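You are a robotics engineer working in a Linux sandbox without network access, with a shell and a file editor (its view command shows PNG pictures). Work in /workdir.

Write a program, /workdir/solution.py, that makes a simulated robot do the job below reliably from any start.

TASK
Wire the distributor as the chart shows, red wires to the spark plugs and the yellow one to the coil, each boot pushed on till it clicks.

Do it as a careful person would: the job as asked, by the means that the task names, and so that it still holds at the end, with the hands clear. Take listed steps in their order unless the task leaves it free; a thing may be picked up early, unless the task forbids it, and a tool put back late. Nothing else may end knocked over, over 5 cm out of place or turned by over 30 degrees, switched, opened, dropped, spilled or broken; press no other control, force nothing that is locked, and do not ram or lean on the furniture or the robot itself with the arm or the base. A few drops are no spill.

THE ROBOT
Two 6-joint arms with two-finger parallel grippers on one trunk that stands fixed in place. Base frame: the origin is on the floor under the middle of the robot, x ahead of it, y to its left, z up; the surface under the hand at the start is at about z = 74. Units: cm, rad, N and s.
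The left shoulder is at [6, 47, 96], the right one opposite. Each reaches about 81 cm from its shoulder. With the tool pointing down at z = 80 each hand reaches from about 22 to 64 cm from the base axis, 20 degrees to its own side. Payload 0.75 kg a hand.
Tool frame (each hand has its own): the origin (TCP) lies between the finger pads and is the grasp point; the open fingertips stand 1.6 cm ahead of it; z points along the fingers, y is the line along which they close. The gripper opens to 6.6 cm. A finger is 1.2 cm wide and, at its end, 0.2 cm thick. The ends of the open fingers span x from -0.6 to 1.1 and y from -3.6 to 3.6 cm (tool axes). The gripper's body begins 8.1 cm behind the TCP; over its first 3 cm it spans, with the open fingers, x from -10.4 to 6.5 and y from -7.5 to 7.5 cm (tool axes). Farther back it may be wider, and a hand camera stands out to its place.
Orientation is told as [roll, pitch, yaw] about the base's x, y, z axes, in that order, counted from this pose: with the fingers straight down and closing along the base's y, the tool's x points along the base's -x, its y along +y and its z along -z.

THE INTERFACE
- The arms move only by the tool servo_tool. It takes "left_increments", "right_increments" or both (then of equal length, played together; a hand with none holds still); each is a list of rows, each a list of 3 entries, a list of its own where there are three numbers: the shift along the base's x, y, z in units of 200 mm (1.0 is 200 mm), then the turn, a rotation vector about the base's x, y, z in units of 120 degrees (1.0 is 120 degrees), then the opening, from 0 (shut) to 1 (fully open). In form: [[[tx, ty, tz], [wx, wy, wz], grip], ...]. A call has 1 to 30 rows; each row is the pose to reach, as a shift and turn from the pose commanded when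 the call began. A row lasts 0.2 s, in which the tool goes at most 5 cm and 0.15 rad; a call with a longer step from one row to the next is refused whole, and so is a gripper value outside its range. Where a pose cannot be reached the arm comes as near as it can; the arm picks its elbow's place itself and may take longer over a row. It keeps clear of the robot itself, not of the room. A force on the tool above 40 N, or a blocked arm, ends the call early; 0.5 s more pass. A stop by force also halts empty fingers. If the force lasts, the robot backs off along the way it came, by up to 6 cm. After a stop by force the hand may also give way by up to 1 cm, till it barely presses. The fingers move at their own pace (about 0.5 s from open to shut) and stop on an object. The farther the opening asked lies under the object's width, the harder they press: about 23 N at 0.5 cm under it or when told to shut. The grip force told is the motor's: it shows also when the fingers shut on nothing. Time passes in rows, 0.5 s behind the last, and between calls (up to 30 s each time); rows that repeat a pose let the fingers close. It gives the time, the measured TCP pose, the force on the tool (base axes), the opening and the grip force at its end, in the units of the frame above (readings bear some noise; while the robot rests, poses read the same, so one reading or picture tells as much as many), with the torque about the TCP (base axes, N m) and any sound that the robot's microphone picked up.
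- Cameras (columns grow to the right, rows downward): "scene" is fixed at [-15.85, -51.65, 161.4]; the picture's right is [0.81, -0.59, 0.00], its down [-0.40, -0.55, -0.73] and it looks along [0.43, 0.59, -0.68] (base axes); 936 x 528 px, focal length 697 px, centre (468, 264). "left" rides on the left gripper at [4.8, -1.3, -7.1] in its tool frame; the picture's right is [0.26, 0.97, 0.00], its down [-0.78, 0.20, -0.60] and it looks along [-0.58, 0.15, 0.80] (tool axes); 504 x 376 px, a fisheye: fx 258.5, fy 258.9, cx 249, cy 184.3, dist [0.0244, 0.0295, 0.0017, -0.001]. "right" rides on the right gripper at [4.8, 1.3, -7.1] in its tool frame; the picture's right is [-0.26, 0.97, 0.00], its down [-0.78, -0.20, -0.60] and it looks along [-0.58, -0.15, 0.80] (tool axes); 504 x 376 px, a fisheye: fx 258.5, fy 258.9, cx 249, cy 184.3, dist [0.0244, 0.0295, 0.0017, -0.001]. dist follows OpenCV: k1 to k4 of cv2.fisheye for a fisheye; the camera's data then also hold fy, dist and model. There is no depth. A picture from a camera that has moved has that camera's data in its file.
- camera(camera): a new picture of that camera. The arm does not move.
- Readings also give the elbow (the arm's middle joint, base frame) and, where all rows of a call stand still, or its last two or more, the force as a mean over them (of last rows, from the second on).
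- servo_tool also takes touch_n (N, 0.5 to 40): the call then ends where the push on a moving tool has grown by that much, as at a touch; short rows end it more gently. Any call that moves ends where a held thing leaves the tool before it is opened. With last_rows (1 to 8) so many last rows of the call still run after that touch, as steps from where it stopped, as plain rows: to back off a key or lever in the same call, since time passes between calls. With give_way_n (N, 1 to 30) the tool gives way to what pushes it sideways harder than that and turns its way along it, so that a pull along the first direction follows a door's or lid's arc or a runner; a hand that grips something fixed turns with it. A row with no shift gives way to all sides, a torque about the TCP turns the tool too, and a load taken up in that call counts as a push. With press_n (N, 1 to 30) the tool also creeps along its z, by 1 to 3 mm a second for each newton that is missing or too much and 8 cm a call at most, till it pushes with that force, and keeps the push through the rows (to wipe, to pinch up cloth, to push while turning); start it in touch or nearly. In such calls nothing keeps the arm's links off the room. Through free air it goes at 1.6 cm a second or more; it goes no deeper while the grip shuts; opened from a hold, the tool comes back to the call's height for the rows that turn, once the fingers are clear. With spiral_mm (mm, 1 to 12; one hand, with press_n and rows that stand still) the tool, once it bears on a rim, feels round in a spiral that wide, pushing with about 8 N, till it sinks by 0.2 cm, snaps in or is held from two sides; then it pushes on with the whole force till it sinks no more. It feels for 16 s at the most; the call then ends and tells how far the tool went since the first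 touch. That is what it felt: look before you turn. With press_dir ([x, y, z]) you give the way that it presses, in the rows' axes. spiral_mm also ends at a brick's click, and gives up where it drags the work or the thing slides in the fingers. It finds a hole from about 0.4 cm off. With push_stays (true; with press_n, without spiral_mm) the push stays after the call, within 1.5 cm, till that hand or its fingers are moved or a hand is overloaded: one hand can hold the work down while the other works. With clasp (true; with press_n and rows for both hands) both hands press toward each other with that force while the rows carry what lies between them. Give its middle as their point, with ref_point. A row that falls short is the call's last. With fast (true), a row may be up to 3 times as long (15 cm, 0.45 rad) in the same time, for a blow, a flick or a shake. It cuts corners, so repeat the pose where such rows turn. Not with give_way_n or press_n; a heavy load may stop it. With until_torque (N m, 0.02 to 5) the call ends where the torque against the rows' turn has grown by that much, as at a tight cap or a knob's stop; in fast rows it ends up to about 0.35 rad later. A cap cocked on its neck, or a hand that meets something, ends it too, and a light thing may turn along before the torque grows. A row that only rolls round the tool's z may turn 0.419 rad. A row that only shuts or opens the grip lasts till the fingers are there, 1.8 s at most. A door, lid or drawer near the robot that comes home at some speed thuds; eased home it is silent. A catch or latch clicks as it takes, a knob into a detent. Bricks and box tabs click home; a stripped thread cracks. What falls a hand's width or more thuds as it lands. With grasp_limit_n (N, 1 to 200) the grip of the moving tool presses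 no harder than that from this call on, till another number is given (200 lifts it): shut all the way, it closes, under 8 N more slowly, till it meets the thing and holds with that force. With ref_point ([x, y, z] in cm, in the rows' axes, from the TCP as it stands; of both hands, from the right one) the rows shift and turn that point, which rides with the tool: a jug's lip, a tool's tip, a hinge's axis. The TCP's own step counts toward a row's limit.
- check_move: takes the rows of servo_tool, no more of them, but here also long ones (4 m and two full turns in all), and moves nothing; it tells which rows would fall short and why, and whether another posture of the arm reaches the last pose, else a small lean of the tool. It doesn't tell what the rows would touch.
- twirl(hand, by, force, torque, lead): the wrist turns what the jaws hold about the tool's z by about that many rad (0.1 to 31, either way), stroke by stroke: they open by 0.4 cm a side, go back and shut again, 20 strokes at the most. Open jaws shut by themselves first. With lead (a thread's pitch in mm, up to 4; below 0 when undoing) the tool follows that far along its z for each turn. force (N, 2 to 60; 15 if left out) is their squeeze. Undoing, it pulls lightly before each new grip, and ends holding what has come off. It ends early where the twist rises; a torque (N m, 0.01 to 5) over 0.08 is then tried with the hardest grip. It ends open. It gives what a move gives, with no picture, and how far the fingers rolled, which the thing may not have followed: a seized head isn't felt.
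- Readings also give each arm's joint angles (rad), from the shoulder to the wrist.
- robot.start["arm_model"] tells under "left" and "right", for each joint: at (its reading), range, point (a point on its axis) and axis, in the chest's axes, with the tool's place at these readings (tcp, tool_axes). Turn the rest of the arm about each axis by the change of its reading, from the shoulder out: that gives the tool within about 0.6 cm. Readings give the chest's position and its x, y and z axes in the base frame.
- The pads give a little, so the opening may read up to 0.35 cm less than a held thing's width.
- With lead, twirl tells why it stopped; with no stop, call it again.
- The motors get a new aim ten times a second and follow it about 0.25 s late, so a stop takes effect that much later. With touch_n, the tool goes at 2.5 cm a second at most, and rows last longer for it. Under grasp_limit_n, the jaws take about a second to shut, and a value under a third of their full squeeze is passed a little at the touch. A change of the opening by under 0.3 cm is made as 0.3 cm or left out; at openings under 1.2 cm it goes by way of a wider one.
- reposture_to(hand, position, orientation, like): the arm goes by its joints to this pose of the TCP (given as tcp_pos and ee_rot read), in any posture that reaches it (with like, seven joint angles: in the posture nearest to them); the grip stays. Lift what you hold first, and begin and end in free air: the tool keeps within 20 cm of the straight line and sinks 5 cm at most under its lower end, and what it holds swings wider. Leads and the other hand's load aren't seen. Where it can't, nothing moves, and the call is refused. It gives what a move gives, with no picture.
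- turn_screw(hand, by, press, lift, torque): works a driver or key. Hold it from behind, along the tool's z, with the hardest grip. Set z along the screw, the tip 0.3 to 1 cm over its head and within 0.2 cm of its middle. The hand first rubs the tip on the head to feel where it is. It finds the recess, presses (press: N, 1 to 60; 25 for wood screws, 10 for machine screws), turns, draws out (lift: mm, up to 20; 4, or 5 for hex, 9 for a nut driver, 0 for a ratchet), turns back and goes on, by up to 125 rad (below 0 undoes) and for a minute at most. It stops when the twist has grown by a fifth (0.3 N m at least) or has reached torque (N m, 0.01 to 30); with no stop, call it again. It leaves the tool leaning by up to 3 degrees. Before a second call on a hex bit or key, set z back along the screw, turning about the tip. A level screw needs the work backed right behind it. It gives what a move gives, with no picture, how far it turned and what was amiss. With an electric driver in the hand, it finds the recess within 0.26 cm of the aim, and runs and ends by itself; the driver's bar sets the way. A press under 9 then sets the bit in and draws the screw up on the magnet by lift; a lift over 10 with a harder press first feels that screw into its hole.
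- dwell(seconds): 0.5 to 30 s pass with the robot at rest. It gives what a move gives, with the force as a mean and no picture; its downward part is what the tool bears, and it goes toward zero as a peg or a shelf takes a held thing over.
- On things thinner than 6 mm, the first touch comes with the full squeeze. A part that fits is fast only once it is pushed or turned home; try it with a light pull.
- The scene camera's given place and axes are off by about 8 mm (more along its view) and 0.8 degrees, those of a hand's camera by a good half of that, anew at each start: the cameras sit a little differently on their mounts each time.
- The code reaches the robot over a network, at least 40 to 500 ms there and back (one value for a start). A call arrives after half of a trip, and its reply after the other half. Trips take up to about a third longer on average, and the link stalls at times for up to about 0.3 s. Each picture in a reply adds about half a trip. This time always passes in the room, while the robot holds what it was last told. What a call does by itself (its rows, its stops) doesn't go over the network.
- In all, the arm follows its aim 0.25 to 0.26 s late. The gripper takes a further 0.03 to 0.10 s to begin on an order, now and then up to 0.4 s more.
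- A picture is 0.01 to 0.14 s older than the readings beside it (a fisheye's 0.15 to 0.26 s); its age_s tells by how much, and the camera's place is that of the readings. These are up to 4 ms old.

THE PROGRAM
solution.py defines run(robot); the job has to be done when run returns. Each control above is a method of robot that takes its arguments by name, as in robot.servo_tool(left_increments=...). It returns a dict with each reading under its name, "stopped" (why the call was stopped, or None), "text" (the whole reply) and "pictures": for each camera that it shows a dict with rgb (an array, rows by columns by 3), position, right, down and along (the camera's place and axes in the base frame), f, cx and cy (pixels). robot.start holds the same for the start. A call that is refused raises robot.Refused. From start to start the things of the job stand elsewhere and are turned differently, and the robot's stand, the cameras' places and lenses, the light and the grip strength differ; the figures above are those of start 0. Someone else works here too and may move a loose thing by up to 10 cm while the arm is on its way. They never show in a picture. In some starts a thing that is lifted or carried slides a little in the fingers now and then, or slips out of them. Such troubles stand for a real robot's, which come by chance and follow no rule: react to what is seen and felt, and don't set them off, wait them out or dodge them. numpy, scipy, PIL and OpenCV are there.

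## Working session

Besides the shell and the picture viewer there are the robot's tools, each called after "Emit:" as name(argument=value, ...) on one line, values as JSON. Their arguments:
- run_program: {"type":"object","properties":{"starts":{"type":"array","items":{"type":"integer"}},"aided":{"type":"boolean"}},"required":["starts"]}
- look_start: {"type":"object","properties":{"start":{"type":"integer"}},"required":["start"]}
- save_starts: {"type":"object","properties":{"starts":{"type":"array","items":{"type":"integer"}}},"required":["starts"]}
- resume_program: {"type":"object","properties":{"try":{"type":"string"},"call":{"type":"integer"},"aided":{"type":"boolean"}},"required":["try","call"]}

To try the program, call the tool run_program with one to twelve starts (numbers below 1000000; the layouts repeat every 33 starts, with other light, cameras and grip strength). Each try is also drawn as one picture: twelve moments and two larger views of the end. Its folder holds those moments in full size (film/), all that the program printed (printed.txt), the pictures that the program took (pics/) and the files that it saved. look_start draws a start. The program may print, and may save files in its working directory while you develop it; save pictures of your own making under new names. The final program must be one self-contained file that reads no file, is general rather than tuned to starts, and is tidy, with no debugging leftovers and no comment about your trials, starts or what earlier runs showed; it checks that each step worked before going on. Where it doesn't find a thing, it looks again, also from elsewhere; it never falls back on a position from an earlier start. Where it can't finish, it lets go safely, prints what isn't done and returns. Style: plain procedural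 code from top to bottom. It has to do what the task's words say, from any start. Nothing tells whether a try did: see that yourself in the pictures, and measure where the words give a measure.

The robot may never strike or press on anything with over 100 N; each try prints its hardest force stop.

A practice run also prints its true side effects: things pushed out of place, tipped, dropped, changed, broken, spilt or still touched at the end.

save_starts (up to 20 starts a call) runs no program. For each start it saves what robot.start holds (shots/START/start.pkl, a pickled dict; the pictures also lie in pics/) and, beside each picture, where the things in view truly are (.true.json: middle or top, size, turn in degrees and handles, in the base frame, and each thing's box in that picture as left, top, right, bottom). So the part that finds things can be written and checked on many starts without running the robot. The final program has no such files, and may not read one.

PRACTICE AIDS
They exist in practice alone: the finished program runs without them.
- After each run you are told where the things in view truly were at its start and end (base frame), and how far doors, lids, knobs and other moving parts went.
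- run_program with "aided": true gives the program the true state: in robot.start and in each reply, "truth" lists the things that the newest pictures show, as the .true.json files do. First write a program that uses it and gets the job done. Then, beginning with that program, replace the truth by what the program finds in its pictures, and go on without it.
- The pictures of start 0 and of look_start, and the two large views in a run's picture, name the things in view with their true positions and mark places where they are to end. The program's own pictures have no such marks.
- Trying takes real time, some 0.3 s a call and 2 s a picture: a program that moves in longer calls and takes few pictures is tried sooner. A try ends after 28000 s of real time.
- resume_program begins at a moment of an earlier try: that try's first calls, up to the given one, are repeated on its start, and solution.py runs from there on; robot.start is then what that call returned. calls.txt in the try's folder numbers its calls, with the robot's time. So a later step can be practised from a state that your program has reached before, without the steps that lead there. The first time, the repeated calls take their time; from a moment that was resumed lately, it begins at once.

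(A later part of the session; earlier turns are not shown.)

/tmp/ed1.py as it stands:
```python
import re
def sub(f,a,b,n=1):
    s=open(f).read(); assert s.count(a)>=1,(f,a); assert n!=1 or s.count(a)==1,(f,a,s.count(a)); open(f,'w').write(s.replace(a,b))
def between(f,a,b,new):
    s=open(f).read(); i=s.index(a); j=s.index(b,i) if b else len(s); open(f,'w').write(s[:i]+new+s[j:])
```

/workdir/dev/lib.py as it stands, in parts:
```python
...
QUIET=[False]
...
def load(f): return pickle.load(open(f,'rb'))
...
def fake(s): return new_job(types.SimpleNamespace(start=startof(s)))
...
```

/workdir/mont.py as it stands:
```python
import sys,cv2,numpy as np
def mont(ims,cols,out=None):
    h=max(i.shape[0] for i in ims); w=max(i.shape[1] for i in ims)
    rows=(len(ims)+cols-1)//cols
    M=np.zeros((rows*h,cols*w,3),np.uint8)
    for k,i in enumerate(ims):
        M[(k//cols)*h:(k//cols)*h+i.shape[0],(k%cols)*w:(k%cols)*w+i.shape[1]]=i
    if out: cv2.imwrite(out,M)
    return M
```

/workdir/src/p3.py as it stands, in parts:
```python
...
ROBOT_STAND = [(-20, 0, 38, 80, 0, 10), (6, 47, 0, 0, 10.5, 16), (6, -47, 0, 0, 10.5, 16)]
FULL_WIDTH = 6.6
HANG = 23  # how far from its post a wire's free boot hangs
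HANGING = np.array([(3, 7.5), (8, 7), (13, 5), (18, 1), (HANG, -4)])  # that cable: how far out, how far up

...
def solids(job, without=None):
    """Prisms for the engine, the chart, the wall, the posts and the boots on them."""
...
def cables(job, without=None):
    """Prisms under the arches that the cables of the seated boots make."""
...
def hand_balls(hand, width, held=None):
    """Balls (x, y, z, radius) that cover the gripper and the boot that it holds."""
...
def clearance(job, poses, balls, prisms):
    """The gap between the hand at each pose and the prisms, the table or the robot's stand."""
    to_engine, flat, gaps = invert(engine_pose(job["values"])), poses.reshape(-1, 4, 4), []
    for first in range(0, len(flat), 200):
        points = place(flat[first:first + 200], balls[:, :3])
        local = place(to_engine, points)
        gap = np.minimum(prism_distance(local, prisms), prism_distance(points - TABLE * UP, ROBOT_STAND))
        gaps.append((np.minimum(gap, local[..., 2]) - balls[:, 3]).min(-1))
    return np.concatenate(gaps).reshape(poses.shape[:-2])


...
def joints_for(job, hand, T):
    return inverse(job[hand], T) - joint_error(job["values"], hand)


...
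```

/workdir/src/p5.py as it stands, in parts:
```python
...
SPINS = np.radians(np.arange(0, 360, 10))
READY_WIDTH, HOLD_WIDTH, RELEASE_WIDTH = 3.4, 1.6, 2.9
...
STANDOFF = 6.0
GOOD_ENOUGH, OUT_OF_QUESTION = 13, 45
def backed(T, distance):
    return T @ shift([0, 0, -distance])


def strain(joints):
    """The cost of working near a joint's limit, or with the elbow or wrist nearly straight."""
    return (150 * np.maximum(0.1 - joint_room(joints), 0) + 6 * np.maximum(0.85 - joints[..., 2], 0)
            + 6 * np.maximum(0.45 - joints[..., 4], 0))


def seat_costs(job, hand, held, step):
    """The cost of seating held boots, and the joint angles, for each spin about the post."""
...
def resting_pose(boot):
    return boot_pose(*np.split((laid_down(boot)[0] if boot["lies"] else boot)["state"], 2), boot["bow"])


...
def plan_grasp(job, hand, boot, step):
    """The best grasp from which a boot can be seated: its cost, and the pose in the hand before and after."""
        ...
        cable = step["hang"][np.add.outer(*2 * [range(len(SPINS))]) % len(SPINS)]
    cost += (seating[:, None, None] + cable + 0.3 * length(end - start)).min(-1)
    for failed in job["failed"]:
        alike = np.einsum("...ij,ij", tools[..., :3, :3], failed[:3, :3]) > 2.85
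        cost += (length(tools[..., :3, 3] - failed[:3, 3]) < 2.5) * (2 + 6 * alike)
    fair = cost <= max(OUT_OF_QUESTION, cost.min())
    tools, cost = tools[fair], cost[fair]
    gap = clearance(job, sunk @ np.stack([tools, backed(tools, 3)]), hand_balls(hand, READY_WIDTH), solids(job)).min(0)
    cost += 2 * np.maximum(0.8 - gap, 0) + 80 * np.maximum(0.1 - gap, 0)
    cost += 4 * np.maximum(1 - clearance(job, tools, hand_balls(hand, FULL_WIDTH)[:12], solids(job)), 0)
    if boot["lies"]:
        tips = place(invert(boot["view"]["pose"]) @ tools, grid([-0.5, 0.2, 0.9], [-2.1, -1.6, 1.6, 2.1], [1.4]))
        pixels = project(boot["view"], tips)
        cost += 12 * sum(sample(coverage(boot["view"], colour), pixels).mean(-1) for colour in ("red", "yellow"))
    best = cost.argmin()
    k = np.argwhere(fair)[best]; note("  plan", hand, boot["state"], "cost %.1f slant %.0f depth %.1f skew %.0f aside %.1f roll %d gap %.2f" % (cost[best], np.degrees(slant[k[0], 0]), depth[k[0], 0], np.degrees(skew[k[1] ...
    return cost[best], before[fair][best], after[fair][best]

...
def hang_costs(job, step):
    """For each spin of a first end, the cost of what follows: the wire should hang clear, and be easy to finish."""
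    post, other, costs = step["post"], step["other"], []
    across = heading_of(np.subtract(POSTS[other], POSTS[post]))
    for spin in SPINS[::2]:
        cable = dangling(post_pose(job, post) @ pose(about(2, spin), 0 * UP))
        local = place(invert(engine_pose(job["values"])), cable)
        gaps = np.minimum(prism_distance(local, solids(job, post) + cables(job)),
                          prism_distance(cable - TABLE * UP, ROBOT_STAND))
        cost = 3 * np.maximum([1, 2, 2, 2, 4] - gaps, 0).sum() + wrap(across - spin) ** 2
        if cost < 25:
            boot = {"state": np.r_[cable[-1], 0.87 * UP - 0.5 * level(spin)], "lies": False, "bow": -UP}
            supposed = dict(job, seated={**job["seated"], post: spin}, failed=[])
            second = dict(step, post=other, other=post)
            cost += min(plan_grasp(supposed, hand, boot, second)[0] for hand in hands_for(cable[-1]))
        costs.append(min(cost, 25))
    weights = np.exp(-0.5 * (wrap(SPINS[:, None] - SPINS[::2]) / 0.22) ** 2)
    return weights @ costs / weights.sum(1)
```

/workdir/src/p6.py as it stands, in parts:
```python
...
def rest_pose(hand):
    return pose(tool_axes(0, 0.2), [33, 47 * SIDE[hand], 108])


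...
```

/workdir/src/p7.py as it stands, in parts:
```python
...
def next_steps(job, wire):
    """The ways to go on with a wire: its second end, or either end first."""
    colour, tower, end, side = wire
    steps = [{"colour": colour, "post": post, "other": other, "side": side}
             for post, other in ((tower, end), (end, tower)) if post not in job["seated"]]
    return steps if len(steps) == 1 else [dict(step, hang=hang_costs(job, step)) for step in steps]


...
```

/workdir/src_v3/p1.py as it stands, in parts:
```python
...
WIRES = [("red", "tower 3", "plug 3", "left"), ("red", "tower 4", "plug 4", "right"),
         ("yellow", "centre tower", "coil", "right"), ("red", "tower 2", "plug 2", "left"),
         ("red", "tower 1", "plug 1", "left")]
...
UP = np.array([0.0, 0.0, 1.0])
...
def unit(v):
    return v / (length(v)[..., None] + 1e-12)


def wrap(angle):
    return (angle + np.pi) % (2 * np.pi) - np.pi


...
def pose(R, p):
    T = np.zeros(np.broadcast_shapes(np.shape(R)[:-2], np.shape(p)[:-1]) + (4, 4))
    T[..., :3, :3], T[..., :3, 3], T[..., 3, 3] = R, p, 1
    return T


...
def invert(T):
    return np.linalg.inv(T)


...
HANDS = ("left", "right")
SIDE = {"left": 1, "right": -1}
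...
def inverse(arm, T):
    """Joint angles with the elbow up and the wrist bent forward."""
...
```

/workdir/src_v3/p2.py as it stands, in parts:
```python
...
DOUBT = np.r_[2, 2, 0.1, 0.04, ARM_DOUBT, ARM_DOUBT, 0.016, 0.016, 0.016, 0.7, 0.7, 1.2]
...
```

```bash
cd /workdir; cp -r src src_v4; cat dev/t21.py dev/t31.py dev/lib.py dev/resume.py
```

```text
from lib import *
L=pickle.load(open('lay.pkl','rb'))
QUIET[0]=True
blank={'pose':pose(np.diag([1,-1,-1.]),[0,0,200]),'f':10,'cx':5,'cy':5,'red':np.zeros((10,10),np.float32),'yellow':np.zeros((10,10),np.float32)}
base=fake(0)
def first(job,s,ws,wi):
    B=L[s][1]; e=L[s][0]; cs=[]
    job['seated']={p:0. for _,t,n,_ in WIRES[:wi] for p in (t,n)}
    steps=next_steps(job,WIRES[wi])
    for w in ws:
      a,b=np.r_[B[2*w][1],74.9],np.r_[B[2*w+1][1],74.9]; ax=unit(b-a)
      left=a[1]>e[1]; bow=np.cross(UP,ax)*(1 if left or (w==4 and s in(12,23)) else -1)-.32*UP; hand='left' if left else 'right'
      for nm,c,d in (('n',a,ax),('f',b,-ax)):
        for step in steps:
          boot={'state':np.r_[c,d],'doubt':np.eye(6)*.01,'bow':bow,'view':blank,'colour':step['colour'],'lies':True}
          cost,bef,aft=plan_grasp(job,hand,boot,step)
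          k=(seat_costs(job,hand,aft,step)[0]+step['hang']).argmin()
          cs.append((cost,nm+step['post'][0].upper(),np.degrees(wrap(SPINS[k])),step['hang'][k]))
    return min(cs)
for s in eval(sys.argv[1]):
    t=time.time()
    job=dict(base,failed=[]); e=L[s][0]; job['values']=0*DOUBT; job['values'][:4]=e[0],e[1],74,e[2]
    print('%2d (%2.0f,%2.0f)'%(s,e[0],e[1]),' | '.join('%2.0f %s%4.0f h%.0f'%first(job,s,ws,wi) for wi,ws in enumerate(([1,2],[3],[4],[1],[0]))),'%.0fs'%(time.time()-t),flush=True)
from lib import *
QUIET[0]=True
def raw(job,step):
    post,other,out=step['post'],step['other'],[]
    for spin in SPINS[::2]:
        cable = dangling(post_pose(job, post) @ pose(about(2, spin), 0 * UP))
        local = place(invert(engine_pose(job["values"])), cable)
        gaps = np.minimum(prism_distance(local, solids(job, post) + cables(job)), prism_distance(cable - TABLE * UP, ROBOT_STAND))
        snag=3 * np.maximum([1, 2, 2, 2, 4] - gaps, 0).sum()
        boot = {"state": np.r_[cable[-1]-0.6*UP, 0.87 * UP - 0.5 * level(spin)], "lies": False, "bow": -UP}
        supposed = dict(job, seated={**job["seated"], post: spin}, failed=[])
        second = dict(step, post=other, other=post)
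        c,h=min((plan_grasp(supposed, hand, boot, second)[0],hand) for hand in hands_for(cable[-1]))
        out.append('%2d+%2d%s'%(min(snag,99),min(c,99),h[0]))
    return ' '.join(out)
print(' '*9,' '.join('%6d'%a for a in range(0,360,20)))
for ex,ey in eval(sys.argv[1]):
    job=fake(0); job['values'][:4]=ex,ey,74,0; job['failed']=[]
    for h in HANDS: job[h]['joints']=inverse(job[h],rest_pose(h))
    print(ex,ey)
    for c,t,e,s in WIRES:
        for post,other in ((t,e),(e,t)):
            print('%-9s'%post[:9],raw(job,{'colour':c,'post':post,'other':other}))
        job['seated'].update({t:0,e:0})
import sys,os,glob,pickle,json,time,types
import numpy as np
np.set_printoptions(precision=2,suppress=True,linewidth=190)
sys.path.insert(0,'/workdir')
from mont import mont
QUIET=[False]
def note(*a):
    if not QUIET[0]: print(*a)
def record(*a): pass
for f in sorted(glob.glob('/workdir/src/p[0-9].py')): exec(compile(open(f).read(),f,'exec'))
def loadlog(run): return pickle.load(open(glob.glob(f'/workdir/runs/{run}*/log.pkl')[0],'rb'))
def runs(run): return sorted(glob.glob(f'/workdir/runs/{run}*/log.pkl'),key=lambda f:int(f.split('start')[-1].split('/')[0].split('_')[0]))
def load(f): return pickle.load(open(f,'rb'))
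def V(e): return view_of(jobof(e),e['camera'],e|{'rgb':cv2.imdecode(e['png'],1)})
def jobof(e):
    job={'values':e['values'].copy(),'doubt':e['doubt'].astype(float),'seated':e['seated'],'failed':[],'shunned':[],'lost':[]}
    for h in HANDS: job[h]={'shoulder':e['shoulder'][h],'mount':e['mount'][h],'width':e['width'][h],'joints':e.get('joints'),'seen at':e.get('joints')}
    return job
def startof(s): return pickle.load(open(f'/workdir/shots/{s}/start.pkl','rb'))
def fake(s): return new_job(types.SimpleNamespace(start=startof(s)))
def dots(view,uv,s=2,col=(0,255,0),crop=None,g=.8,im=None):
    if im is None: im=np.uint8(255*(cv2.resize(view['rgb'][:,:,::-1],None,fx=s,fy=s,interpolation=cv2.INTER_CUBIC)/255.)**g)
    for u in uv:
        if np.abs(u).max()<5000: cv2.circle(im,(int(((u[0]+.5)*s-.5)*16),int(((u[1]+.5)*s-.5)*16)),14,col,-1,cv2.LINE_AA,4)
    return im[max(0,crop[1])*s:crop[3]*s,max(0,crop[0])*s:crop[2]*s] if crop else im
def trueboots(truth):
    T=truth['things'] if isinstance(truth,dict) else truth
    return [t for t in T if 'boot' in t['name']]
def true_near(p): return ''
CALLS=[0]
def resumed(robot):
    import json
    name,call,code=json.load(open('/workdir/resume.json'))
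    e=[e for e in pickle.load(open('/workdir/runs/%s/log.pkl'%name,'rb')) if e['call']<=call][-1]
    CALLS[0]=call
    r=robot.dwell(seconds=0.5)
    job={'robot':robot,'values':e['values'].copy(),'doubt':e['doubt'].astype(float),'seated':dict(e['seated']),'pops':0,'failed':[],'shunned':[],'lost':[]}
    for h in HANDS:
        j=SENSE[h]*np.array(r[h+'_joint angles'])[JOINTS]
        arm={'shoulder':e['shoulder'][h],'mount':e['mount'][h],'joints':j,'seen at':j,'width':r[h+'_width']}
        arm['grip']=0 if 1.2<arm['width']<2 else min(1,arm['width']/FULL_WIDTH)
        arm['aim']=e['aim'][h] if 'aim' in e and e['call']==call else j-slack(arm,j).mean(0)
        job[h]=arm
    exec(code,globals(),{'job':job,'e':e})
def free_end(job,boot):
    r=job['robot'].camera(camera='scene'); T=r['truth']; T=T['things'] if isinstance(T,dict) else T
    B=[np.array(t['centre']) for t in T if 'boot' in t['name'] and 'booster' not in t['name'] and t['centre'][2]>76.5 and t['tilt']>10]
    m=middle_of(boot); B=[b-m for b in B if length(b-m)>6]
    return '(none)' if not B else '%4.0f r%2.0f z%3.0f'%(np.degrees(heading_of(B[0])),length(B[0][:2]),B[0][2])
run=wrapped(resumed)
```

```bash
cd /workdir; cat > /tmp/e1.py <<'EOF'
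exec(open('/tmp/ed1.py').read())
p='src/p5.py'
sub(p,"        if cost < 25:\n","        if cost < OUT_OF_QUESTION:\n")
sub(p,"costs.append(min(cost, 25))","costs.append(min(cost, OUT_OF_QUESTION))")
sub(p,"/ 0.22) ** 2)","/ 0.3) ** 2)")
EOF
python /tmp/e1.py; cd dev; cat > t32.py <<'EOF'
from lib import *
QUIET[0]=True
print(' '*9,' '.join('%3d'%a for a in range(0,360,10)))
for ex,ey in eval(sys.argv[1]):
    job=fake(0); job['values'][:4]=ex,ey,74,0; job['failed']=[]
    for h in HANDS: job[h]['joints']=inverse(job[h],rest_pose(h))
    print(ex,ey)
    for w in WIRES:
        for st in next_steps(job,w):
            print('%-9s'%st['post'][:9],' '.join('%3d'%c for c in st['hang']))
        job['seated'].update({w[1]:0,w[2]:0})
EOF
python t32.py "[(30,15),(38,6),(45,0)]"; python -c "
import pickle
L=pickle.load(open('lay.pkl','rb'))
print([(s,round(L[s][0][0]),round(L[s][0][1])) for s in range(33)])"
```

```text
            0  10  20  30  40  50  60  70  80  90 100 110 120 130 140 150 160 170 180 190 200 210 220 230 240 250 260 270 280 290 300 310 320 330 340 350
30 15
tower 3    44  42  39  33  26  18  13  11  12  15  19  25  31  37  41  43  44  44  44  44  43  41  36  28  19  12   8   7   8  13  21  29  37  41  44  44
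plug 3     44  44  44  44  44  41  36  29  21  14   9   6   6   8  14  23  33  40  42  41  35  27  19  12   9   9  11  14  18  21  25  29  34  38  41  43
tower 4    44  44  44  44  44  44  44  43  43  43  44  44  44  44  44  44  44  44  44  44  43  41  35  27  18  10   6   3   3   3   6  12  20  29  37  41
plug 4     43  44  44  44  44  44  44  44  44  42  39  35  29  26  27  32  37  41  41  39  32  24  15  11   9  10  12  15  17  21  24  27  31  35  39  42
centre to  44  44  43  41  37  31  28  28  29  29  29  32  37  41  44  44  44  44  44  44  44  44  43  40  33  22  12   6   5   8  16  25  34  41  43  44
coil       37  42  44  44  43  40  34  24  16  12  15  24  33  40  43  44  44  44  44  44  44  44  44  42  38  34  31  32  34  35  33  30  27  25  27  32
tower 2    44  44  44  41  36  29  20  13  10  11  17  26  34  40  43  44  44  44  44  44  44  44  44  44  44  44  45  45  44  44  44  44  44  44  44  44
plug 2     44  44  44  42  37  31  23  17  13  10   8   7   7   9  15  24  34  40  42  42  38  33  29  27  26  25  23  23  26  32  37  42  44  44  44  44
tower 1    43  41  36  28  18  11   6   4   5   9  16  25  34  40  43  44  44  44  44  44  44  44  44  44  44  44  44  44  44  44  44  44  44  44  44  44
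plug 1     44  44  44  42  38  31  24  18  14  11   8   7   6   6   8  13  20  29  36  41  44  44  44  44  44  44  44  44  44  44  44  44  44  44  44  44
38 6
tower 3    44  42  39  33  27  20  15  12  12  13  14  16  18  21  26  33  38  42  43  41  35  26  17  10   7   5   5   5   8  13  21  29  37  41  44  44
plug 3     44  44  44  44  44  41  36  29  21  14   9   6   4   3   4   4   4   4   4   4   5   6   8   9  10  11  13  15  18  22  26  31  35  39  42  44
tower 4    44  44  44  44  44  44  44  44  44  44  44  43  41  39  38  39  41  43  43  40  34  26  16   9   5   3   3   2   2   3   6  12  20  29  37  41
plug 4     44  44  44  44  44  44  44  44  44  42  39  34  27  21  15  10   7   6   5   5   5   5   6   7   9  11  13  16  19  22  27  32  37  41  43  44
centre to  44  44  44  42  38  33  28  25  23  21  18  15  15  17  22  29  36  41  42  40  35  26  16   9   4   2   1   2   4   8  16  25  35  41  43  44
coil       38  42  44  44  43  40  34  24  14   7   5   7  14  23  33  40  43  44  44  42  37  30  24  19  16  17  18  21  22  21  19  18  18  21  26  33
tower 2    44  44  44  41  36  29  20  12   7   6   6  10  17  26  35  41  43  44  44  44  44  44  44  44  44  44  44  45  44  44  44  44  44  44  44  44
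plug 2     44  44  44  42  37  30  23  17  12  10   8   6   5   5   4   4   4   5   8  11  14  17  20  22  24  24  23  23  26  31  37  42  44  44  44  44
tower 1    43  41  36  28  18  11   6   3   3   3   5   9  16  26  34  40  43  44  44  44  44  44  44  44  43  43  42  43  43  44  44  44  44  44  44  44
plug 1     44  44  44  42  38  31  24  18  14  11   8   7   5   4   4   3   3   2   2   3   6  11  19  28  36  41  44  44  44  44  44  44  44  44  44  44
45 0
tower 3    44  44  44  44  44  44  44  44  44  44  44  44  44  42  38  32  26  21  17  14  11   9   7   5   5   4   4   5   8  13  21  29  37  41  44  44
plug 3     44  44  44  44  44  41  36  29  21  14   9   6   4   3   4   4   4   4   3   4   5   7   9  10  11  12  14  16  20  24  29  35  39  42  44  44
tower 4    44  44  44  44  44  44  44  44  44  44  44  42  39  34  28  23  18  15  13  10   8   6   5   4   3   3   2   2   2   3   6  12  20  29  37  42
plug 4     44  44  44  44  44  44  44  44  44  43  41  36  30  23  16  11   7   6   5   5   5   6   6   8  10  12  14  17  20  24  29  33  38  41  43  44
centre to  44  44  44  43  41  39  38  37  35  31  25  20  16  13  11   9   7   6   4   4   3   2   2   1   1   1   1   1   4   8  16  25  35  41  43  44
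coil       40  43  44  44  43  40  34  24  14   7   3   2   2   3   3   4   5   6   7   7   8   9  10  12  13  15  17  18  18  18  17  17  19  24  29  35
tower 2    44  44  44  41  36  28  19  12   7   5   4   5   7  10  15  21  28  34  39  43  44  44  44  44  44  44  44  44  44  44  44  44  44  44  44  44
plug 2     44  44  44  42  37  31  23  17  13  10   8   6   5   5   4   4   4   5   7  10  14  17  20  22  24  24  23  23  26  31  37  42  44  44  44  44
tower 1    43  41  36  28  18  11   6   3   2   3   3   4   5   7  11  17  25  32  38  41  41  41  41  41  41  42  43  44  44  44  44  44  44  44  44  44
plug 1     44  44  44  42  38  31  24  18  14  11   9   7   6   5   4   3   3   2   2   3   6  11  19  28  36  41  44  44  44  44  44  44  44  44  44  44
[(0, 30, 14), (1, 29, 0), (2, 36, 11), (3, 31, 17), (4, 41, 10), (5, 30, 9), (6, 37, 10), (7, 32, 17), (8, 42, 11), (9, 41, 6), (10, 38, 12), (11, 35, 11), (12, 37, 4), (13, 39, -1), (14, 36, 17), (15, 41, 0), (16, 42, 4), (17, 34, 8), (18, 32, 11), (19, 35, 11), (20, 36, 11), (21, 37, -2), (22, 40, 7), (23, 30, 5), (24, 30, 10), (25, 34, 17), (26, 32, 10), (27, 36, 9), (28, 32, -1), (29, 46, 0), (30, 38, 10), (31, 42, -2), (32, 34, 1)]
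```

```bash
cd /workdir; cat > /tmp/e2.py <<'EOF'
exec(open('/tmp/ed1.py').read())
sub('src/p3.py','gaps.append((np.minimum(gap, local[..., 2]) - balls[:, 3]).min(-1))','gaps.append((np.minimum(gap, local[..., 2] + GRAZE) - balls[:, 3]).min(-1))')
sub('src/p3.py','FULL_WIDTH = 6.6\n','FULL_WIDTH = 6.6\nGRAZE = 0.3  # how much nearer the hand may come to the table than to other things\n')
p='src/p5.py'
sub(p,"cost += 2 * np.maximum(0.8 - gap, 0) + 80 * np.maximum(0.1 - gap, 0)\n","""cost += 2 * np.maximum(1.1 - gap, 0) + 80 * np.maximum(0.4 - gap, 0)
    gap = clearance(job, np.stack([tools, backed(tools, STANDOFF)]), hand_balls(hand, FULL_WIDTH), cables(job, step["other"]))
    cost += 3 * np.maximum(0.5 - gap.min(0), 0) ** 2
    gap = gap.min(0)  # dev
""")
sub('src/p7.py','''    return steps if len(steps) == 1 else [dict(step, hang=hang_costs(job, step)) for step in steps]
''','''    if len(steps) == 1:
        return steps
    hangs = np.array([hang_costs(job, step) for step in steps])
    return [dict(step, hang=hang) for step, hang in zip(steps, hangs - hangs.min())]
''')
EOF
python /tmp/e2.py; cd dev; (python t21.py "range(0,17)" > /tmp/a.txt &  python t21.py "range(17,33)" > /tmp/b.txt; wait); cat /tmp/a.txt /tmp/b.txt
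```

```text
 0 (30,14)  6 nP 120 h0 | 16 nT -60 h4 | 13 fC  90 h7 | 10 nT  80 h4 |  6 nT  80 h0 24s
 1 (29, 0) 15 nT -90 h8 | 15 nT -50 h5 |  5 nC -80 h0 | 10 nT  80 h4 | 22 nT  80 h0 25s
 2 (36,11) 10 nT-100 h2 | 19 nT -60 h4 |  8 fC 100 h4 |  8 nT  90 h4 |  7 nT  80 h2 24s
 3 (31,17)  6 nP 120 h0 | 18 nT -50 h10 | 12 fC  90 h7 | 10 nT  80 h4 |  6 nT  80 h0 24s
 4 (41,10)  8 fT-130 h4 | 20 nT -60 h5 | 10 fC 100 h3 |  5 nT  90 h1 |  5 nT  90 h1 23s
 5 (30, 9)  8 nP 110 h1 | 28 nT -60 h4 |  9 nC -70 h3 | 11 nT  80 h5 |  6 nT  80 h0 24s
 6 (37,10) 11 fP-160 h1 | 19 nT -60 h4 |  8 fC 100 h3 |  6 nT  90 h2 |  6 nT  80 h2 23s
 7 (32,17)  6 nP 120 h0 | 18 nT -50 h10 | 12 fC  90 h7 | 10 nT  80 h5 |  7 nT  80 h1 21s
 8 (42,11)  9 fT-130 h4 | 22 nT -60 h8 |  8 fC 110 h2 |  5 nT  90 h1 |  5 nT  90 h1 21s
 9 (41, 6)  9 fT-130 h4 | 15 fP 160 h5 |  7 fC 110 h2 |  5 nT  90 h1 |  5 nT  90 h1 22s
10 (38,12) 10 nP 110 h3 | 11 fP 160 h4 |  8 fC 100 h3 |  6 nT  90 h2 |  6 nT  80 h1 21s
11 (35,11) 10 nP 110 h3 | 19 nT -60 h4 |  9 fC 100 h4 |  8 nT  90 h4 |  6 nT  80 h2 22s
12 (37, 4) 11 fP-160 h2 | 19 nT -60 h4 |  8 nC 100 h3 |  6 nT  90 h2 |  6 nT  80 h2 22s
13 (39,-1) 10 fP-160 h2 | 28 nT -60 h4 |  6 nC -90 h1 |  8 nT  80 h3 |  7 nT  80 h1 22s
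14 (36,17)  6 nP 120 h1 | 10 fP 160 h4 |  8 fC 100 h3 |  6 nT  90 h2 |  6 nT  80 h2 22s
15 (41, 0)  8 fT-130 h3 | 29 nT -60 h4 |  6 nC -90 h1 |  5 nT  90 h1 |  5 nT  90 h1 24s
16 (42, 4)  7 fT-130 h3 | 18 nT -60 h4 |  8 nC -80 h3 |  5 nT  90 h1 |  5 nT  90 h1 23s
17 (34, 8) 11 nT-100 h4 | 19 nT -60 h4 | 12 fC 100 h4 |  9 nT  90 h4 |  6 nT  80 h2 24s
18 (32,11)  9 nP 110 h2 | 30 nT -60 h4 | 13 nC -70 h5 | 10 nT  80 h5 | 15 nT  80 h0 23s
19 (35,11) 10 nT-100 h3 | 19 nT -60 h4 |  9 fC 100 h4 |  9 nT  90 h5 |  7 nT  80 h3 23s
20 (36,11) 10 nP 110 h3 | 15 fP 160 h6 |  8 fC 100 h4 |  8 nT  90 h3 |  6 nT  80 h2 24s
21 (37,-2) 23 fT-100 h2 | 28 nT -60 h4 |  5 nC -90 h0 |  8 nT  80 h4 |  5 nT  80 h1 23s
22 (40, 7)  9 fT-130 h5 | 19 nT -60 h4 | 12 fC 100 h3 |  6 nT  90 h1 |  5 nT  90 h1 23s
23 (30, 5) 12 nT -90 h4 | 29 fP 130 h25 | 11 fC -80 h0 | 11 nT  80 h6 |  6 nT  80 h0 24s
24 (30,10)  8 nP 110 h1 | 18 nT -60 h4 |  9 nC -70 h3 | 10 nT  80 h4 |  6 nT  80 h0 22s
25 (34,17)  6 nP 120 h1 | 18 nT -50 h10 | 10 fC 100 h5 |  9 nT  90 h4 | 34 nT  80 h2 21s
26 (32,10)  9 nP 110 h2 | 18 nT -60 h4 | 11 nC -70 h3 | 10 nT  80 h5 |  6 nT  80 h1 22s
27 (36, 9) 12 fP-160 h2 | 19 nT -60 h4 | 12 nC -70 h6 |  7 nT  90 h2 |  6 nT  80 h2 22s
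28 (32,-1) 12 fT-100 h4 | 17 nT -50 h7 |  6 nC -90 h0 | 10 nT  80 h5 | 10 nT  80 h1 22s
29 (46, 0)  7 fT-130 h2 | 18 nT -60 h5 |  6 fC 130 h2 |  7 nT  80 h3 |  5 nT  90 h1 22s
30 (38,10) 11 fP-160 h1 | 18 nT -60 h4 |  8 fC 100 h3 |  6 nT  90 h2 |  6 nT  80 h2 22s
31 (42,-2)  7 fT-130 h2 | 22 nT -50 h10 |  6 nC -90 h1 |  7 nT  80 h3 |  5 nT  90 h1 23s
32 (34, 1) 16 nT -80 h10 | 13 fP 160 h6 |  5 nC -90 h0 | 21 nT  90 h4 | 12 nT  80 h2 25s
```

```bash
cd /workdir/dev; cat > t33.py <<'EOF'
from lib import *
L=pickle.load(open('lay.pkl','rb'))
blank={'pose':pose(np.diag([1,-1,-1.]),[0,0,200]),'f':10,'cx':5,'cy':5,'red':np.zeros((10,10),np.float32),'yellow':np.zeros((10,10),np.float32)}
base=fake(0)
wi,w=int(sys.argv[2]),int(sys.argv[3])
for s in eval(sys.argv[1]):
    job=dict(base,failed=[]); e=L[s][0]; job['values']=0*DOUBT; job['values'][:4]=e[0],e[1],74,e[2]
    B=L[s][1]; job['seated']={p:0. for _,t,n,_ in WIRES[:wi] for p in (t,n)}
    QUIET[0]=True; steps=next_steps(job,WIRES[wi])
    a,b=np.r_[B[2*w][1],74.9],np.r_[B[2*w+1][1],74.9]; ax=unit(b-a)
    print(s,'engine',np.round(e,2),'boots (engine frame)',a[:2]-e[:2],b[:2]-e[:2])
    left=a[1]>e[1]; bow=np.cross(UP,ax)*(1 if left or (w==4 and s in(12,23)) else -1)-.32*UP; hand='left' if left else 'right'
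    for nm,c,d in (('n',a,ax),('f',b,-ax)):
        for step in steps:
          out=[]
          for dy in (0,2,4):
            boot={'state':np.r_[c+[0,dy*SIDE[hand],0],d],'doubt':np.eye(6)*.01,'bow':bow,'view':blank,'colour':step['colour'],'lies':True}
            cost,bef,aft=plan_grasp(job,hand,boot,step)
            sc=seat_costs(job,hand,aft,step)[0]; k=(sc+step['hang']).argmin()
            T=resting_pose(boot)@invert(bef)
            g=clearance(job,np.stack([T,backed(T,3)]),hand_balls(hand,READY_WIDTH),solids(job)).min()
            out.append('%4.1f seat %4.1f hang %4.1f@%4.0f strain %3.1f gap %4.2f'%(cost,sc[k],step['hang'][k],np.degrees(wrap(SPINS[k])),strain(joints_for(job,hand,T))+strain(joints_for(job,hand,backed(T,6))),g))
          print('  ',nm,step['post'][:1],' | '.join(out))
EOF
python t33.py "[2,5,13,15,18,23]" 1 3
```

```text
2 engine [35.8  10.8   0.03] boots (engine frame) [ -2.3 -22.1] [ 27.4 -19.5]
   n t 18.8 seat  7.1 hang  4.2@ -60 strain 0.0 gap 0.39 | 18.0 seat  7.1 hang  4.2@ -60 strain 0.0 gap 0.38 | 16.9 seat  7.1 hang  4.2@ -60 strain 0.0 gap 0.38
   n p 28.0 seat  1.2 hang 16.8@ -80 strain 0.0 gap 0.36 | 26.6 seat  1.2 hang 16.8@ -80 strain 0.0 gap 0.36 | 25.1 seat  1.2 hang 16.8@ -80 strain 0.0 gap 0.35
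   f t 84.9 seat  6.3 hang 27.0@-150 strain 4.3 gap -0.05 | 63.8 seat  0.4 hang 39.1@-170 strain 0.6 gap 0.20 | 48.9 seat  0.8 hang 40.4@ 170 strain 0.0 gap 0.38
   f p 55.8 seat  0.0 hang  4.3@ 170 strain 4.3 gap -0.05 | 29.6 seat  1.0 hang  4.3@ 170 strain 0.6 gap 0.20 | 14.7 seat  1.0 hang  6.0@ 160 strain 0.0 gap 0.38
5 engine [30.4   9.4   0.03] boots (engine frame) [ -8.7 -21.3] [ 21.1 -20.6]
   n t 27.6 seat  1.9 hang  3.8@ -60 strain 0.0 gap 0.22 | 18.4 seat  7.1 hang  3.8@ -60 strain 0.0 gap 0.39 | 16.6 seat  7.1 hang  3.8@ -60 strain 0.0 gap 0.38
   n p 34.5 seat  1.2 hang 15.2@ -80 strain 0.0 gap 0.29 | 25.5 seat  1.2 hang 15.2@ -80 strain 0.0 gap 0.36 | 24.1 seat  1.2 hang 15.2@ -80 strain 0.0 gap 0.35
   f t 101.4 seat  0.2 hang 13.7@-120 strain 0.0 gap -0.37 | 90.3 seat  0.2 hang 38.0@-150 strain 0.4 gap -0.08 | 59.4 seat  0.2 hang 40.8@-160 strain 0.3 gap 0.24
   f p 83.9 seat  2.4 hang 15.9@-160 strain 2.3 gap -0.16 | 47.9 seat  0.3 hang 25.2@ 140 strain 1.4 gap 0.23 | 30.9 seat  0.3 hang 24.5@ 130 strain 0.0 gap 0.41
13 engine [39.  -0.6 -0. ] boots (engine frame) [ -6.6 -20.6] [ 24.2 -21.3]
   n t 28.0 seat  1.9 hang  4.2@ -60 strain 0.0 gap 0.22 | 18.8 seat  7.1 hang  4.2@ -60 strain 0.0 gap 0.39 | 18.0 seat  7.1 hang  4.2@ -60 strain 0.0 gap 0.38
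   n p 40.4 seat  1.2 hang 13.5@ -90 strain 0.0 gap 0.20 | 26.6 seat  1.2 hang 16.4@ -80 strain 0.0 gap 0.36 | 25.8 seat  1.2 hang 16.4@ -80 strain 0.0 gap 0.36
   f t 68.8 seat  0.2 hang 22.6@-150 strain 0.0 gap -0.03 | 52.9 seat  0.2 hang 31.9@-160 strain 0.0 gap 0.25 | 44.0 seat  0.2 hang 38.0@-170 strain 0.0 gap 0.41
   f p 45.9 seat  1.0 hang  3.8@ 170 strain 16.4 gap 0.22 | 26.0 seat  1.2 hang  3.8@ 170 strain 0.0 gap 0.25 | 12.4 seat  1.2 hang  5.3@ 160 strain 0.0 gap 0.41
15 engine [41.    0.   -0.03] boots (engine frame) [  0.9 -23.9] [ 29.1 -14.3]
   n t 29.1 seat  1.9 hang  4.2@ -60 strain 0.0 gap 0.22 | 18.8 seat  7.1 hang  4.2@ -60 strain 0.0 gap 0.39 | 17.6 seat  7.1 hang  4.2@ -60 strain 0.0 gap 0.38
   n p 46.8 seat  1.2 hang 13.4@ -90 strain 6.4 gap 0.20 | 26.4 seat  1.2 hang 16.0@ -80 strain 0.0 gap 0.36 | 26.4 seat  1.2 hang 16.0@ -80 strain 0.0 gap 0.36
   f t 208.5 seat  1.2 hang  1.5@-120 strain 37.0 gap -1.23 | 142.4 seat  1.2 hang  2.7@-130 strain 24.0 gap -0.68 | 88.4 seat  1.2 hang 13.9@-160 strain 16.7 gap -0.13
   f p 203.8 seat  0.0 hang  3.1@-160 strain 35.0 gap -1.26 | 141.6 seat  0.0 hang  3.1@-160 strain 24.0 gap -0.68 | 53.9 seat  0.6 hang  3.7@ 170 strain 23.3 gap 0.20
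18 engine [31.6 10.6 -0. ] boots (engine frame) [  1.7 -23.5] [ 29.7 -13.3]
   n t 29.8 seat  1.9 hang  3.9@ -60 strain 0.0 gap 0.22 | 18.4 seat  7.1 hang  3.9@ -60 strain 0.0 gap 0.39 | 17.7 seat  7.1 hang  3.9@ -60 strain 0.0 gap 0.38
   n p 39.0 seat  1.2 hang 12.0@ -90 strain 0.0 gap 0.20 | 25.4 seat  1.2 hang 15.1@ -80 strain 0.0 gap 0.36 | 24.6 seat  1.2 hang 15.1@ -80 strain 0.0 gap 0.36
   f t 169.8 seat  5.0 hang  6.4@-110 strain 25.3 gap -0.82 | 133.5 seat  5.0 hang 13.4@-120 strain 16.0 gap -0.48 | 106.7 seat  5.0 hang 22.8@-130 strain 5.3 gap -0.29
   f p 130.6 seat  1.0 hang  8.0@-150 strain 22.5 gap -0.48 | 104.0 seat  1.0 hang 14.2@-160 strain 11.3 gap -0.29 | 59.0 seat  1.0 hang 29.0@ 150 strain 2.8 gap 0.20
23 engine [29.8  4.6 -0. ] boots (engine frame) [ -0.2 -18.6] [ 29.9 -24.4]
   n t 75.6 seat  2.5 hang  0.0@ -80 strain 0.0 gap -0.29 | 17.2 seat  1.9 hang  6.8@ -50 strain 0.0 gap 0.39 | 16.2 seat  1.9 hang  6.8@ -50 strain 0.0 gap 0.39
   n p 84.8 seat  1.2 hang  6.3@-120 strain 0.0 gap -0.30 | 25.9 seat  1.2 hang 13.5@ -80 strain 0.0 gap 0.36 | 23.8 seat  1.2 hang 13.5@ -80 strain 0.0 gap 0.36
   f t 45.6 seat  0.2 hang 41.4@-170 strain 0.0 gap 0.41 | 45.6 seat  0.2 hang 41.4@-170 strain 0.0 gap 0.41 | 45.6 seat  0.2 hang 41.4@-170 strain 0.0 gap 0.41
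   f p 29.2 seat  0.0 hang 24.7@ 130 strain 0.0 gap 0.41 | 29.1 seat  0.0 hang 24.7@ 130 strain 0.0 gap 0.41 | 29.1 seat  0.0 hang 24.7@ 130 strain 0.0 gap 0.41
```

```bash
cd /workdir/dev; sed 's/^base=fake(0)/base=fake(0); WIRES[:2]=WIRES[1::-1]/; s/((\[1,2\],\[3\],\[4\],\[1\],\[0\]))/(([3],[1,2]))/' t21.py > t21b.py; (python t21b.py "range(0,17)" > /tmp/a2.txt &  python t21b.py "range(17,33)" > /tmp/b2.txt; wait); cat /tmp/a2.txt /tmp/b2.txt
```

```text
 0 (30,14) 16 nT -60 h4 | 23 nT  60 h11 9s
 1 (29, 0) 15 nT -50 h5 | 24 nT  60 h11 9s
 2 (36,11) 19 nT -60 h4 | 14 fP-150 h6 8s
 3 (31,17) 18 nT -50 h10 | 24 nT  60 h11 8s
 4 (41,10) 20 nT -60 h5 | 15 fP-160 h5 8s
 5 (30, 9) 28 nT -60 h4 | 22 nT  50 h15 9s
 6 (37,10) 19 nT -60 h4 | 15 fP-150 h6 8s
 7 (32,17) 18 nT -50 h10 | 19 fP-140 h8 8s
 8 (42,11) 22 nT -60 h8 | 14 fP-160 h5 8s
 9 (41, 6) 14 fP 160 h4 | 15 fP-160 h5 8s
10 (38,12) 11 fP 160 h4 | 15 fP-150 h6 8s
11 (35,11) 19 nT -60 h4 | 16 fP-150 h6 8s
12 (37, 4) 19 nT -60 h4 | 15 fP-160 h6 8s
13 (39,-1) 28 nT -60 h4 | 14 fP-160 h5 8s
14 (36,17)  9 fP 160 h4 | 14 fP-150 h5 8s
15 (41, 0) 29 nT -60 h4 | 15 fP-150 h7 8s
16 (42, 4) 18 nT -60 h4 | 15 fP-160 h5 8s
17 (34, 8) 19 nT -60 h4 | 25 nT  60 h12 9s
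18 (32,11) 30 nT -60 h4 | 24 nT  60 h11 8s
19 (35,11) 19 nT -60 h4 | 16 fP-150 h6 8s
20 (36,11) 13 fP 160 h5 | 15 fP-150 h6 8s
21 (37,-2) 23 nP-130 h4 | 27 fP-150 h7 8s
22 (40, 7) 19 nT -60 h4 | 14 fP-160 h5 8s
23 (30, 5) 25 fP 130 h21 | 23 nT  60 h11 9s
24 (30,10) 18 nT -60 h4 | 23 nT  60 h11 9s
25 (34,17) 18 nT -50 h10 | 16 fP-150 h6 8s
26 (32,10) 18 nT -60 h4 | 25 nT  60 h12 9s
27 (36, 9) 19 nT -60 h4 | 16 fP-160 h6 9s
28 (32,-1) 12 nP-130 h4 | 19 fP-150 h12 9s
29 (46, 0) 18 nT -60 h5 | 24 fP-140 h13 8s
30 (38,10) 18 nT -60 h4 | 15 fP-160 h5 8s
31 (42,-2) 22 nT -50 h10 | 17 fP-150 h8 8s
32 (34, 1) 12 fP 160 h5 | 25 nT  60 h12 9s
```

```bash
cd /workdir/dev; sed -i "s/for dy in (0,2,4)/for dy in eval(sys.argv[4])/; s/step\['post'\]\[:1\]/step['post'][:2]/" t33.py; python t33.py "[0,3,7,11,12,17,29]" 2 4 "[0]"; cat t30.py
```

```text
0 engine [30.4 14.  -0. ] boots (engine frame) [ -3.9 -32.5] [ 24.9 -25.2]
   n ce 18.9 seat  4.0 hang 10.8@ -60 strain 0.0 gap 0.41
   n co 30.4 seat  0.0 hang 26.4@ -90 strain 0.0 gap 0.41
   f ce 30.1 seat  0.9 hang 23.8@ 100 strain 0.0 gap 0.41
   f co 13.2 seat  0.5 hang  7.2@  90 strain 0.0 gap 0.41
3 engine [31.  16.6 -0. ] boots (engine frame) [ -8.1 -41. ] [ 19.8 -30.5]
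   n ce 26.0 seat  1.5 hang 20.5@ -50 strain 0.0 gap 0.41
   n co 32.6 seat  0.0 hang 28.4@ -30 strain 0.0 gap 0.41
   f ce 22.1 seat  0.4 hang 16.8@ 110 strain 0.1 gap 0.41
   f co 12.1 seat  0.0 hang  7.2@  90 strain 0.1 gap 0.41
7 engine [32.4 17.4 -0. ] boots (engine frame) [ -9.9 -36.1] [ 19.7 -32.9]
   n ce 37.0 seat  0.9 hang 32.2@ -40 strain 0.0 gap 0.41
   n co 35.5 seat  0.0 hang 31.3@  60 strain 0.0 gap 0.41
   f ce 20.2 seat  0.4 hang 15.1@ 110 strain 0.0 gap 0.41
   f co 12.2 seat  0.0 hang  7.4@  90 strain 0.0 gap 0.41
11 engine [35.  11.4 -0. ] boots (engine frame) [ -7.1 -36.4] [ 21.3 -27.4]
   n ce 19.4 seat  1.4 hang 14.1@ -60 strain 0.0 gap 0.41
   n co 16.1 seat  0.0 hang 12.0@ -40 strain 0.0 gap 0.41
   f ce 21.4 seat  0.4 hang 16.1@ 110 strain 0.0 gap 0.41
   f co  9.1 seat  0.0 hang  4.1@ 100 strain 0.0 gap 0.41
12 engine [37.    4.    0.03] boots (engine frame) [ -3.6 -37.1] [ 26.2 -39.8]
   n ce 23.9 seat  0.7 hang 19.0@ 110 strain 0.0 gap 0.41
   n co  7.7 seat  0.0 hang  3.3@ 100 strain 0.0 gap 0.41
   f ce  8.2 seat  1.4 hang  1.9@ -80 strain 0.0 gap 0.41
   f co 15.5 seat  0.0 hang 10.4@ -50 strain 0.0 gap 0.41
17 engine [34.4  8.  -0. ] boots (engine frame) [ -7.8 -22.5] [ 22.  -24.6]
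   n ce 14.7 seat  0.7 hang  6.4@ -70 strain 0.0 gap 0.39
   n co 18.9 seat  0.0 hang 11.9@ -40 strain 0.0 gap 0.42
   f ce 24.2 seat  0.4 hang 15.9@ 110 strain 0.0 gap 0.42
   f co 12.1 seat  0.0 hang  4.2@ 100 strain 0.0 gap 0.42
29 engine [45.6  0.  -0. ] boots (engine frame) [-15.1 -16. ] [ 12.2 -29.8]
   n ce  7.8 seat  1.6 hang  0.8@ -90 strain 0.0 gap 0.41
   n co 18.8 seat  0.6 hang 12.6@-120 strain 0.0 gap 0.41
   f ce 22.0 seat  5.5 hang 12.2@ 130 strain 0.0 gap 0.41
   f co  6.3 seat  0.0 hang  2.0@ 130 strain 0.0 gap 0.41
from lib import *
import re
for run in sys.argv[1:]:
  for f in runs(run):
    d=os.path.dirname(f); N=open(d+'/notes.txt').read().split('=== step')[1:]; L=load(f)
    for k,T in enumerate(N):
        m=re.search(r'=== result (.*) True',T)
        if not m or ',' not in T.splitlines()[0]: continue
        post=m[1]; plan=re.findall(r'plan (\w+) .*cost (\S+) slant (\d+) depth (\S+) skew (\S+) aside (\S+) roll (\d+)',T.split('  seat')[0])[-1]
        spin=int(re.findall(r'seat .* spin (\d+)',T)[-1]); tn=re.findall(r'held mouth.*TRUE (\[.*\]) y(\S+) t(\S+)',T)
        if not tn: continue
        p=np.array(eval(tn[-1][0])); call=int(re.search(r'call (\d+)',N[k+1])[1])
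        hang=None
        for e in L:
            if call<=e['call']<=call+6 and e['truth']:
                T_=e['truth']['things'] if isinstance(e['truth'],dict) else e['truth']
                B=[t for t in T_ if 'boot' in t['name'] and t['centre'][2]>76.5 and abs(t['tilt'])>12 and length(np.array(t['centre'])-p)<30]
                if B: hang=np.array(B[0]['centre'])-p
        if hang is None: continue
        h=np.degrees(heading_of(hang))
        print('%-12s %-12s %-5s skew %3s roll %3s yaw0 %4s spin %4d hang %4.0f diff %4.0f r %.0f z %.0f'%(d[-11:],post,plan[0],plan[4],plan[6],tn[0][1],(spin+180)%360-180,h,(h-spin+180)%360-180,length(hang[:2]),hang[2]))
```

```bash
cd /workdir; python - <<'EOF'
import glob,re,numpy as np
for d in sorted(glob.glob('runs/020_start*'))+sorted(glob.glob('runs/019_start*')):
    L=open(d+'/notes.txt').read().splitlines(); out=[]; prev=None; routed=False; F=None
    for i,l in enumerate(L):
        if l.startswith('  off'): prev='off'; routed=False
        elif l.startswith('  route'): routed=True
        elif l.startswith(('  again','  moved','===','  held','  over')): prev=None
        elif l.startswith('  cmd'): F=np.array(re.search(r'F \[(.*?)\]',l)[1].split(','),float)
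        elif l.startswith('   miss') and prev=='off' and not routed:
            m=np.array(re.search(r'miss \[(.*?)\]',l)[1].split(),float); 
            out.append((np.linalg.norm(m),np.linalg.norm(F),i+1))
    o=np.array(out); print(d[-11:],len(o),'med %.2f'%np.median(o[:,0]),' '.join('%.2f/%.0fN@%d'%tuple(x) for x in o if x[0]>0.3 or x[1]>18))
EOF
```

```text
/020_start1 12 med 0.10 
020_start11 12 med 0.10 0.15/20N@582 1.91/36N@1202 1.58/26N@1207 1.29/30N@1212
020_start13 9 med 0.10 
020_start15 17 med 0.14 0.35/20N@233 0.24/20N@237 0.12/18N@241
020_start17 11 med 0.07 0.04/21N@372
020_start18 19 med 0.23 0.83/7N@464 1.89/25N@468 2.54/23N@472 2.53/23N@476 2.53/35N@480 2.52/27N@484 0.53/24N@623 0.18/29N@627 0.42/19N@1056 0.78/26N@1114
/020_start2 15 med 0.13 0.62/26N@911 0.77/32N@915 0.91/35N@919
020_start23 17 med 0.11 0.06/19N@1058
/020_start3 19 med 0.18 0.55/18N@459 1.77/27N@463 1.76/17N@467 1.73/24N@471 1.70/16N@475 1.70/25N@479 1.70/34N@483 1.73/30N@487 1.73/28N@491
/020_start5 14 med 0.15 
/020_start7 43 med 0.31 1.38/9N@1019 1.47/23N@1023 1.35/15N@1027 0.64/32N@1031 0.94/35N@1035 0.78/38N@1039 0.90/13N@1098 1.16/14N@1103 1.48/17N@1108 1.42/20N@1113 1.27/22N@1118 0.86/22N@1123 0.79/21N@1128 0.64/21N@1133 1.69/14N@1423 0.47/8N@1799 0.43/14N@1865 0.35/14N@1880 0.35/13N@1902 0.41/15N@1961 0.16/20N@1966 0.09/23N@1971 0.51/16N@1993 0.31/10N@1998
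/020_start9 13 med 0.14 0.27/21N@293 0.13/19N@555
/019_start0 15 med 0.14 0.17/23N@349 0.21/19N@543
019_start12 12 med 0.15 
/019_start2 20 med 0.12 0.09/21N@738
019_start32 17 med 0.12 0.10/21N@378
```

```bash
cd /workdir; python - <<'EOF'
import glob,re,numpy as np
ok=[];bad=[]
for d in sorted(glob.glob('runs/020_start*'))+sorted(glob.glob('runs/019_start*')):
    N=open(d+'/notes.txt').read().split('=== step')[1:]
    for T in N:
        if ',' in T.splitlines()[0] or '  off' not in T: continue
        pre=T.split('  off')[0]; c=float(re.findall(r'plan .*cost (\S+)',pre)[-1]); g=float(re.findall(r'plan .*gap (\S+)',pre)[-1])
        m=re.search(r'=== result (.*) True',T)
        (ok if m else bad).append((c,g))
print('ok',sorted(round(c) for c,g in ok)); print('bad',sorted((round(c),g) for c,g in bad))
EOF
```

```text
ok [1, 1, 1, 1, 1, 1, 1, 1, 1, 1, 1, 1, 1, 1, 1, 1, 1, 2, 2, 2, 2, 2, 2, 2, 2, 2, 2, 2, 2, 2, 2, 2, 2, 2, 2, 2, 2, 2, 2, 2, 2, 2, 2, 2, 2, 2, 2, 2, 2, 2, 2, 3, 3, 3, 3, 3, 3, 3, 3, 3, 4, 4, 4, 4, 4, 4, 4, 4, 5, 5, 5, 8, 12, 34]
bad [(1, 0.86), (1, 1.31), (2, 0.72), (2, 0.78), (2, 1.02), (2, 1.06), (2, 1.31), (2, 1.31), (2, 1.84), (2, 2.62), (2, 3.62), (2, 4.29), (2, 5.39), (2, 6.15), (3, 0.61), (3, 0.63), (3, 0.93), (3, 1.56), (3, 2.29), (3, 4.33), (4, 0.24), (4, 0.63), (4, 1.57), (4, 1.9), (4, 5.88), (5, 4.35), (5, 4.87), (5, 5.37), (6, 3.05), (7, 0.28), (8, 0.53), (8, 7.33), (10, 0.41), (10, 1.77), (11, 0.48), (19, 0.02), (19, 0.95), (21, 0.62), (22, -0.12), (25, 0.14), (32, 0.39)]
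```

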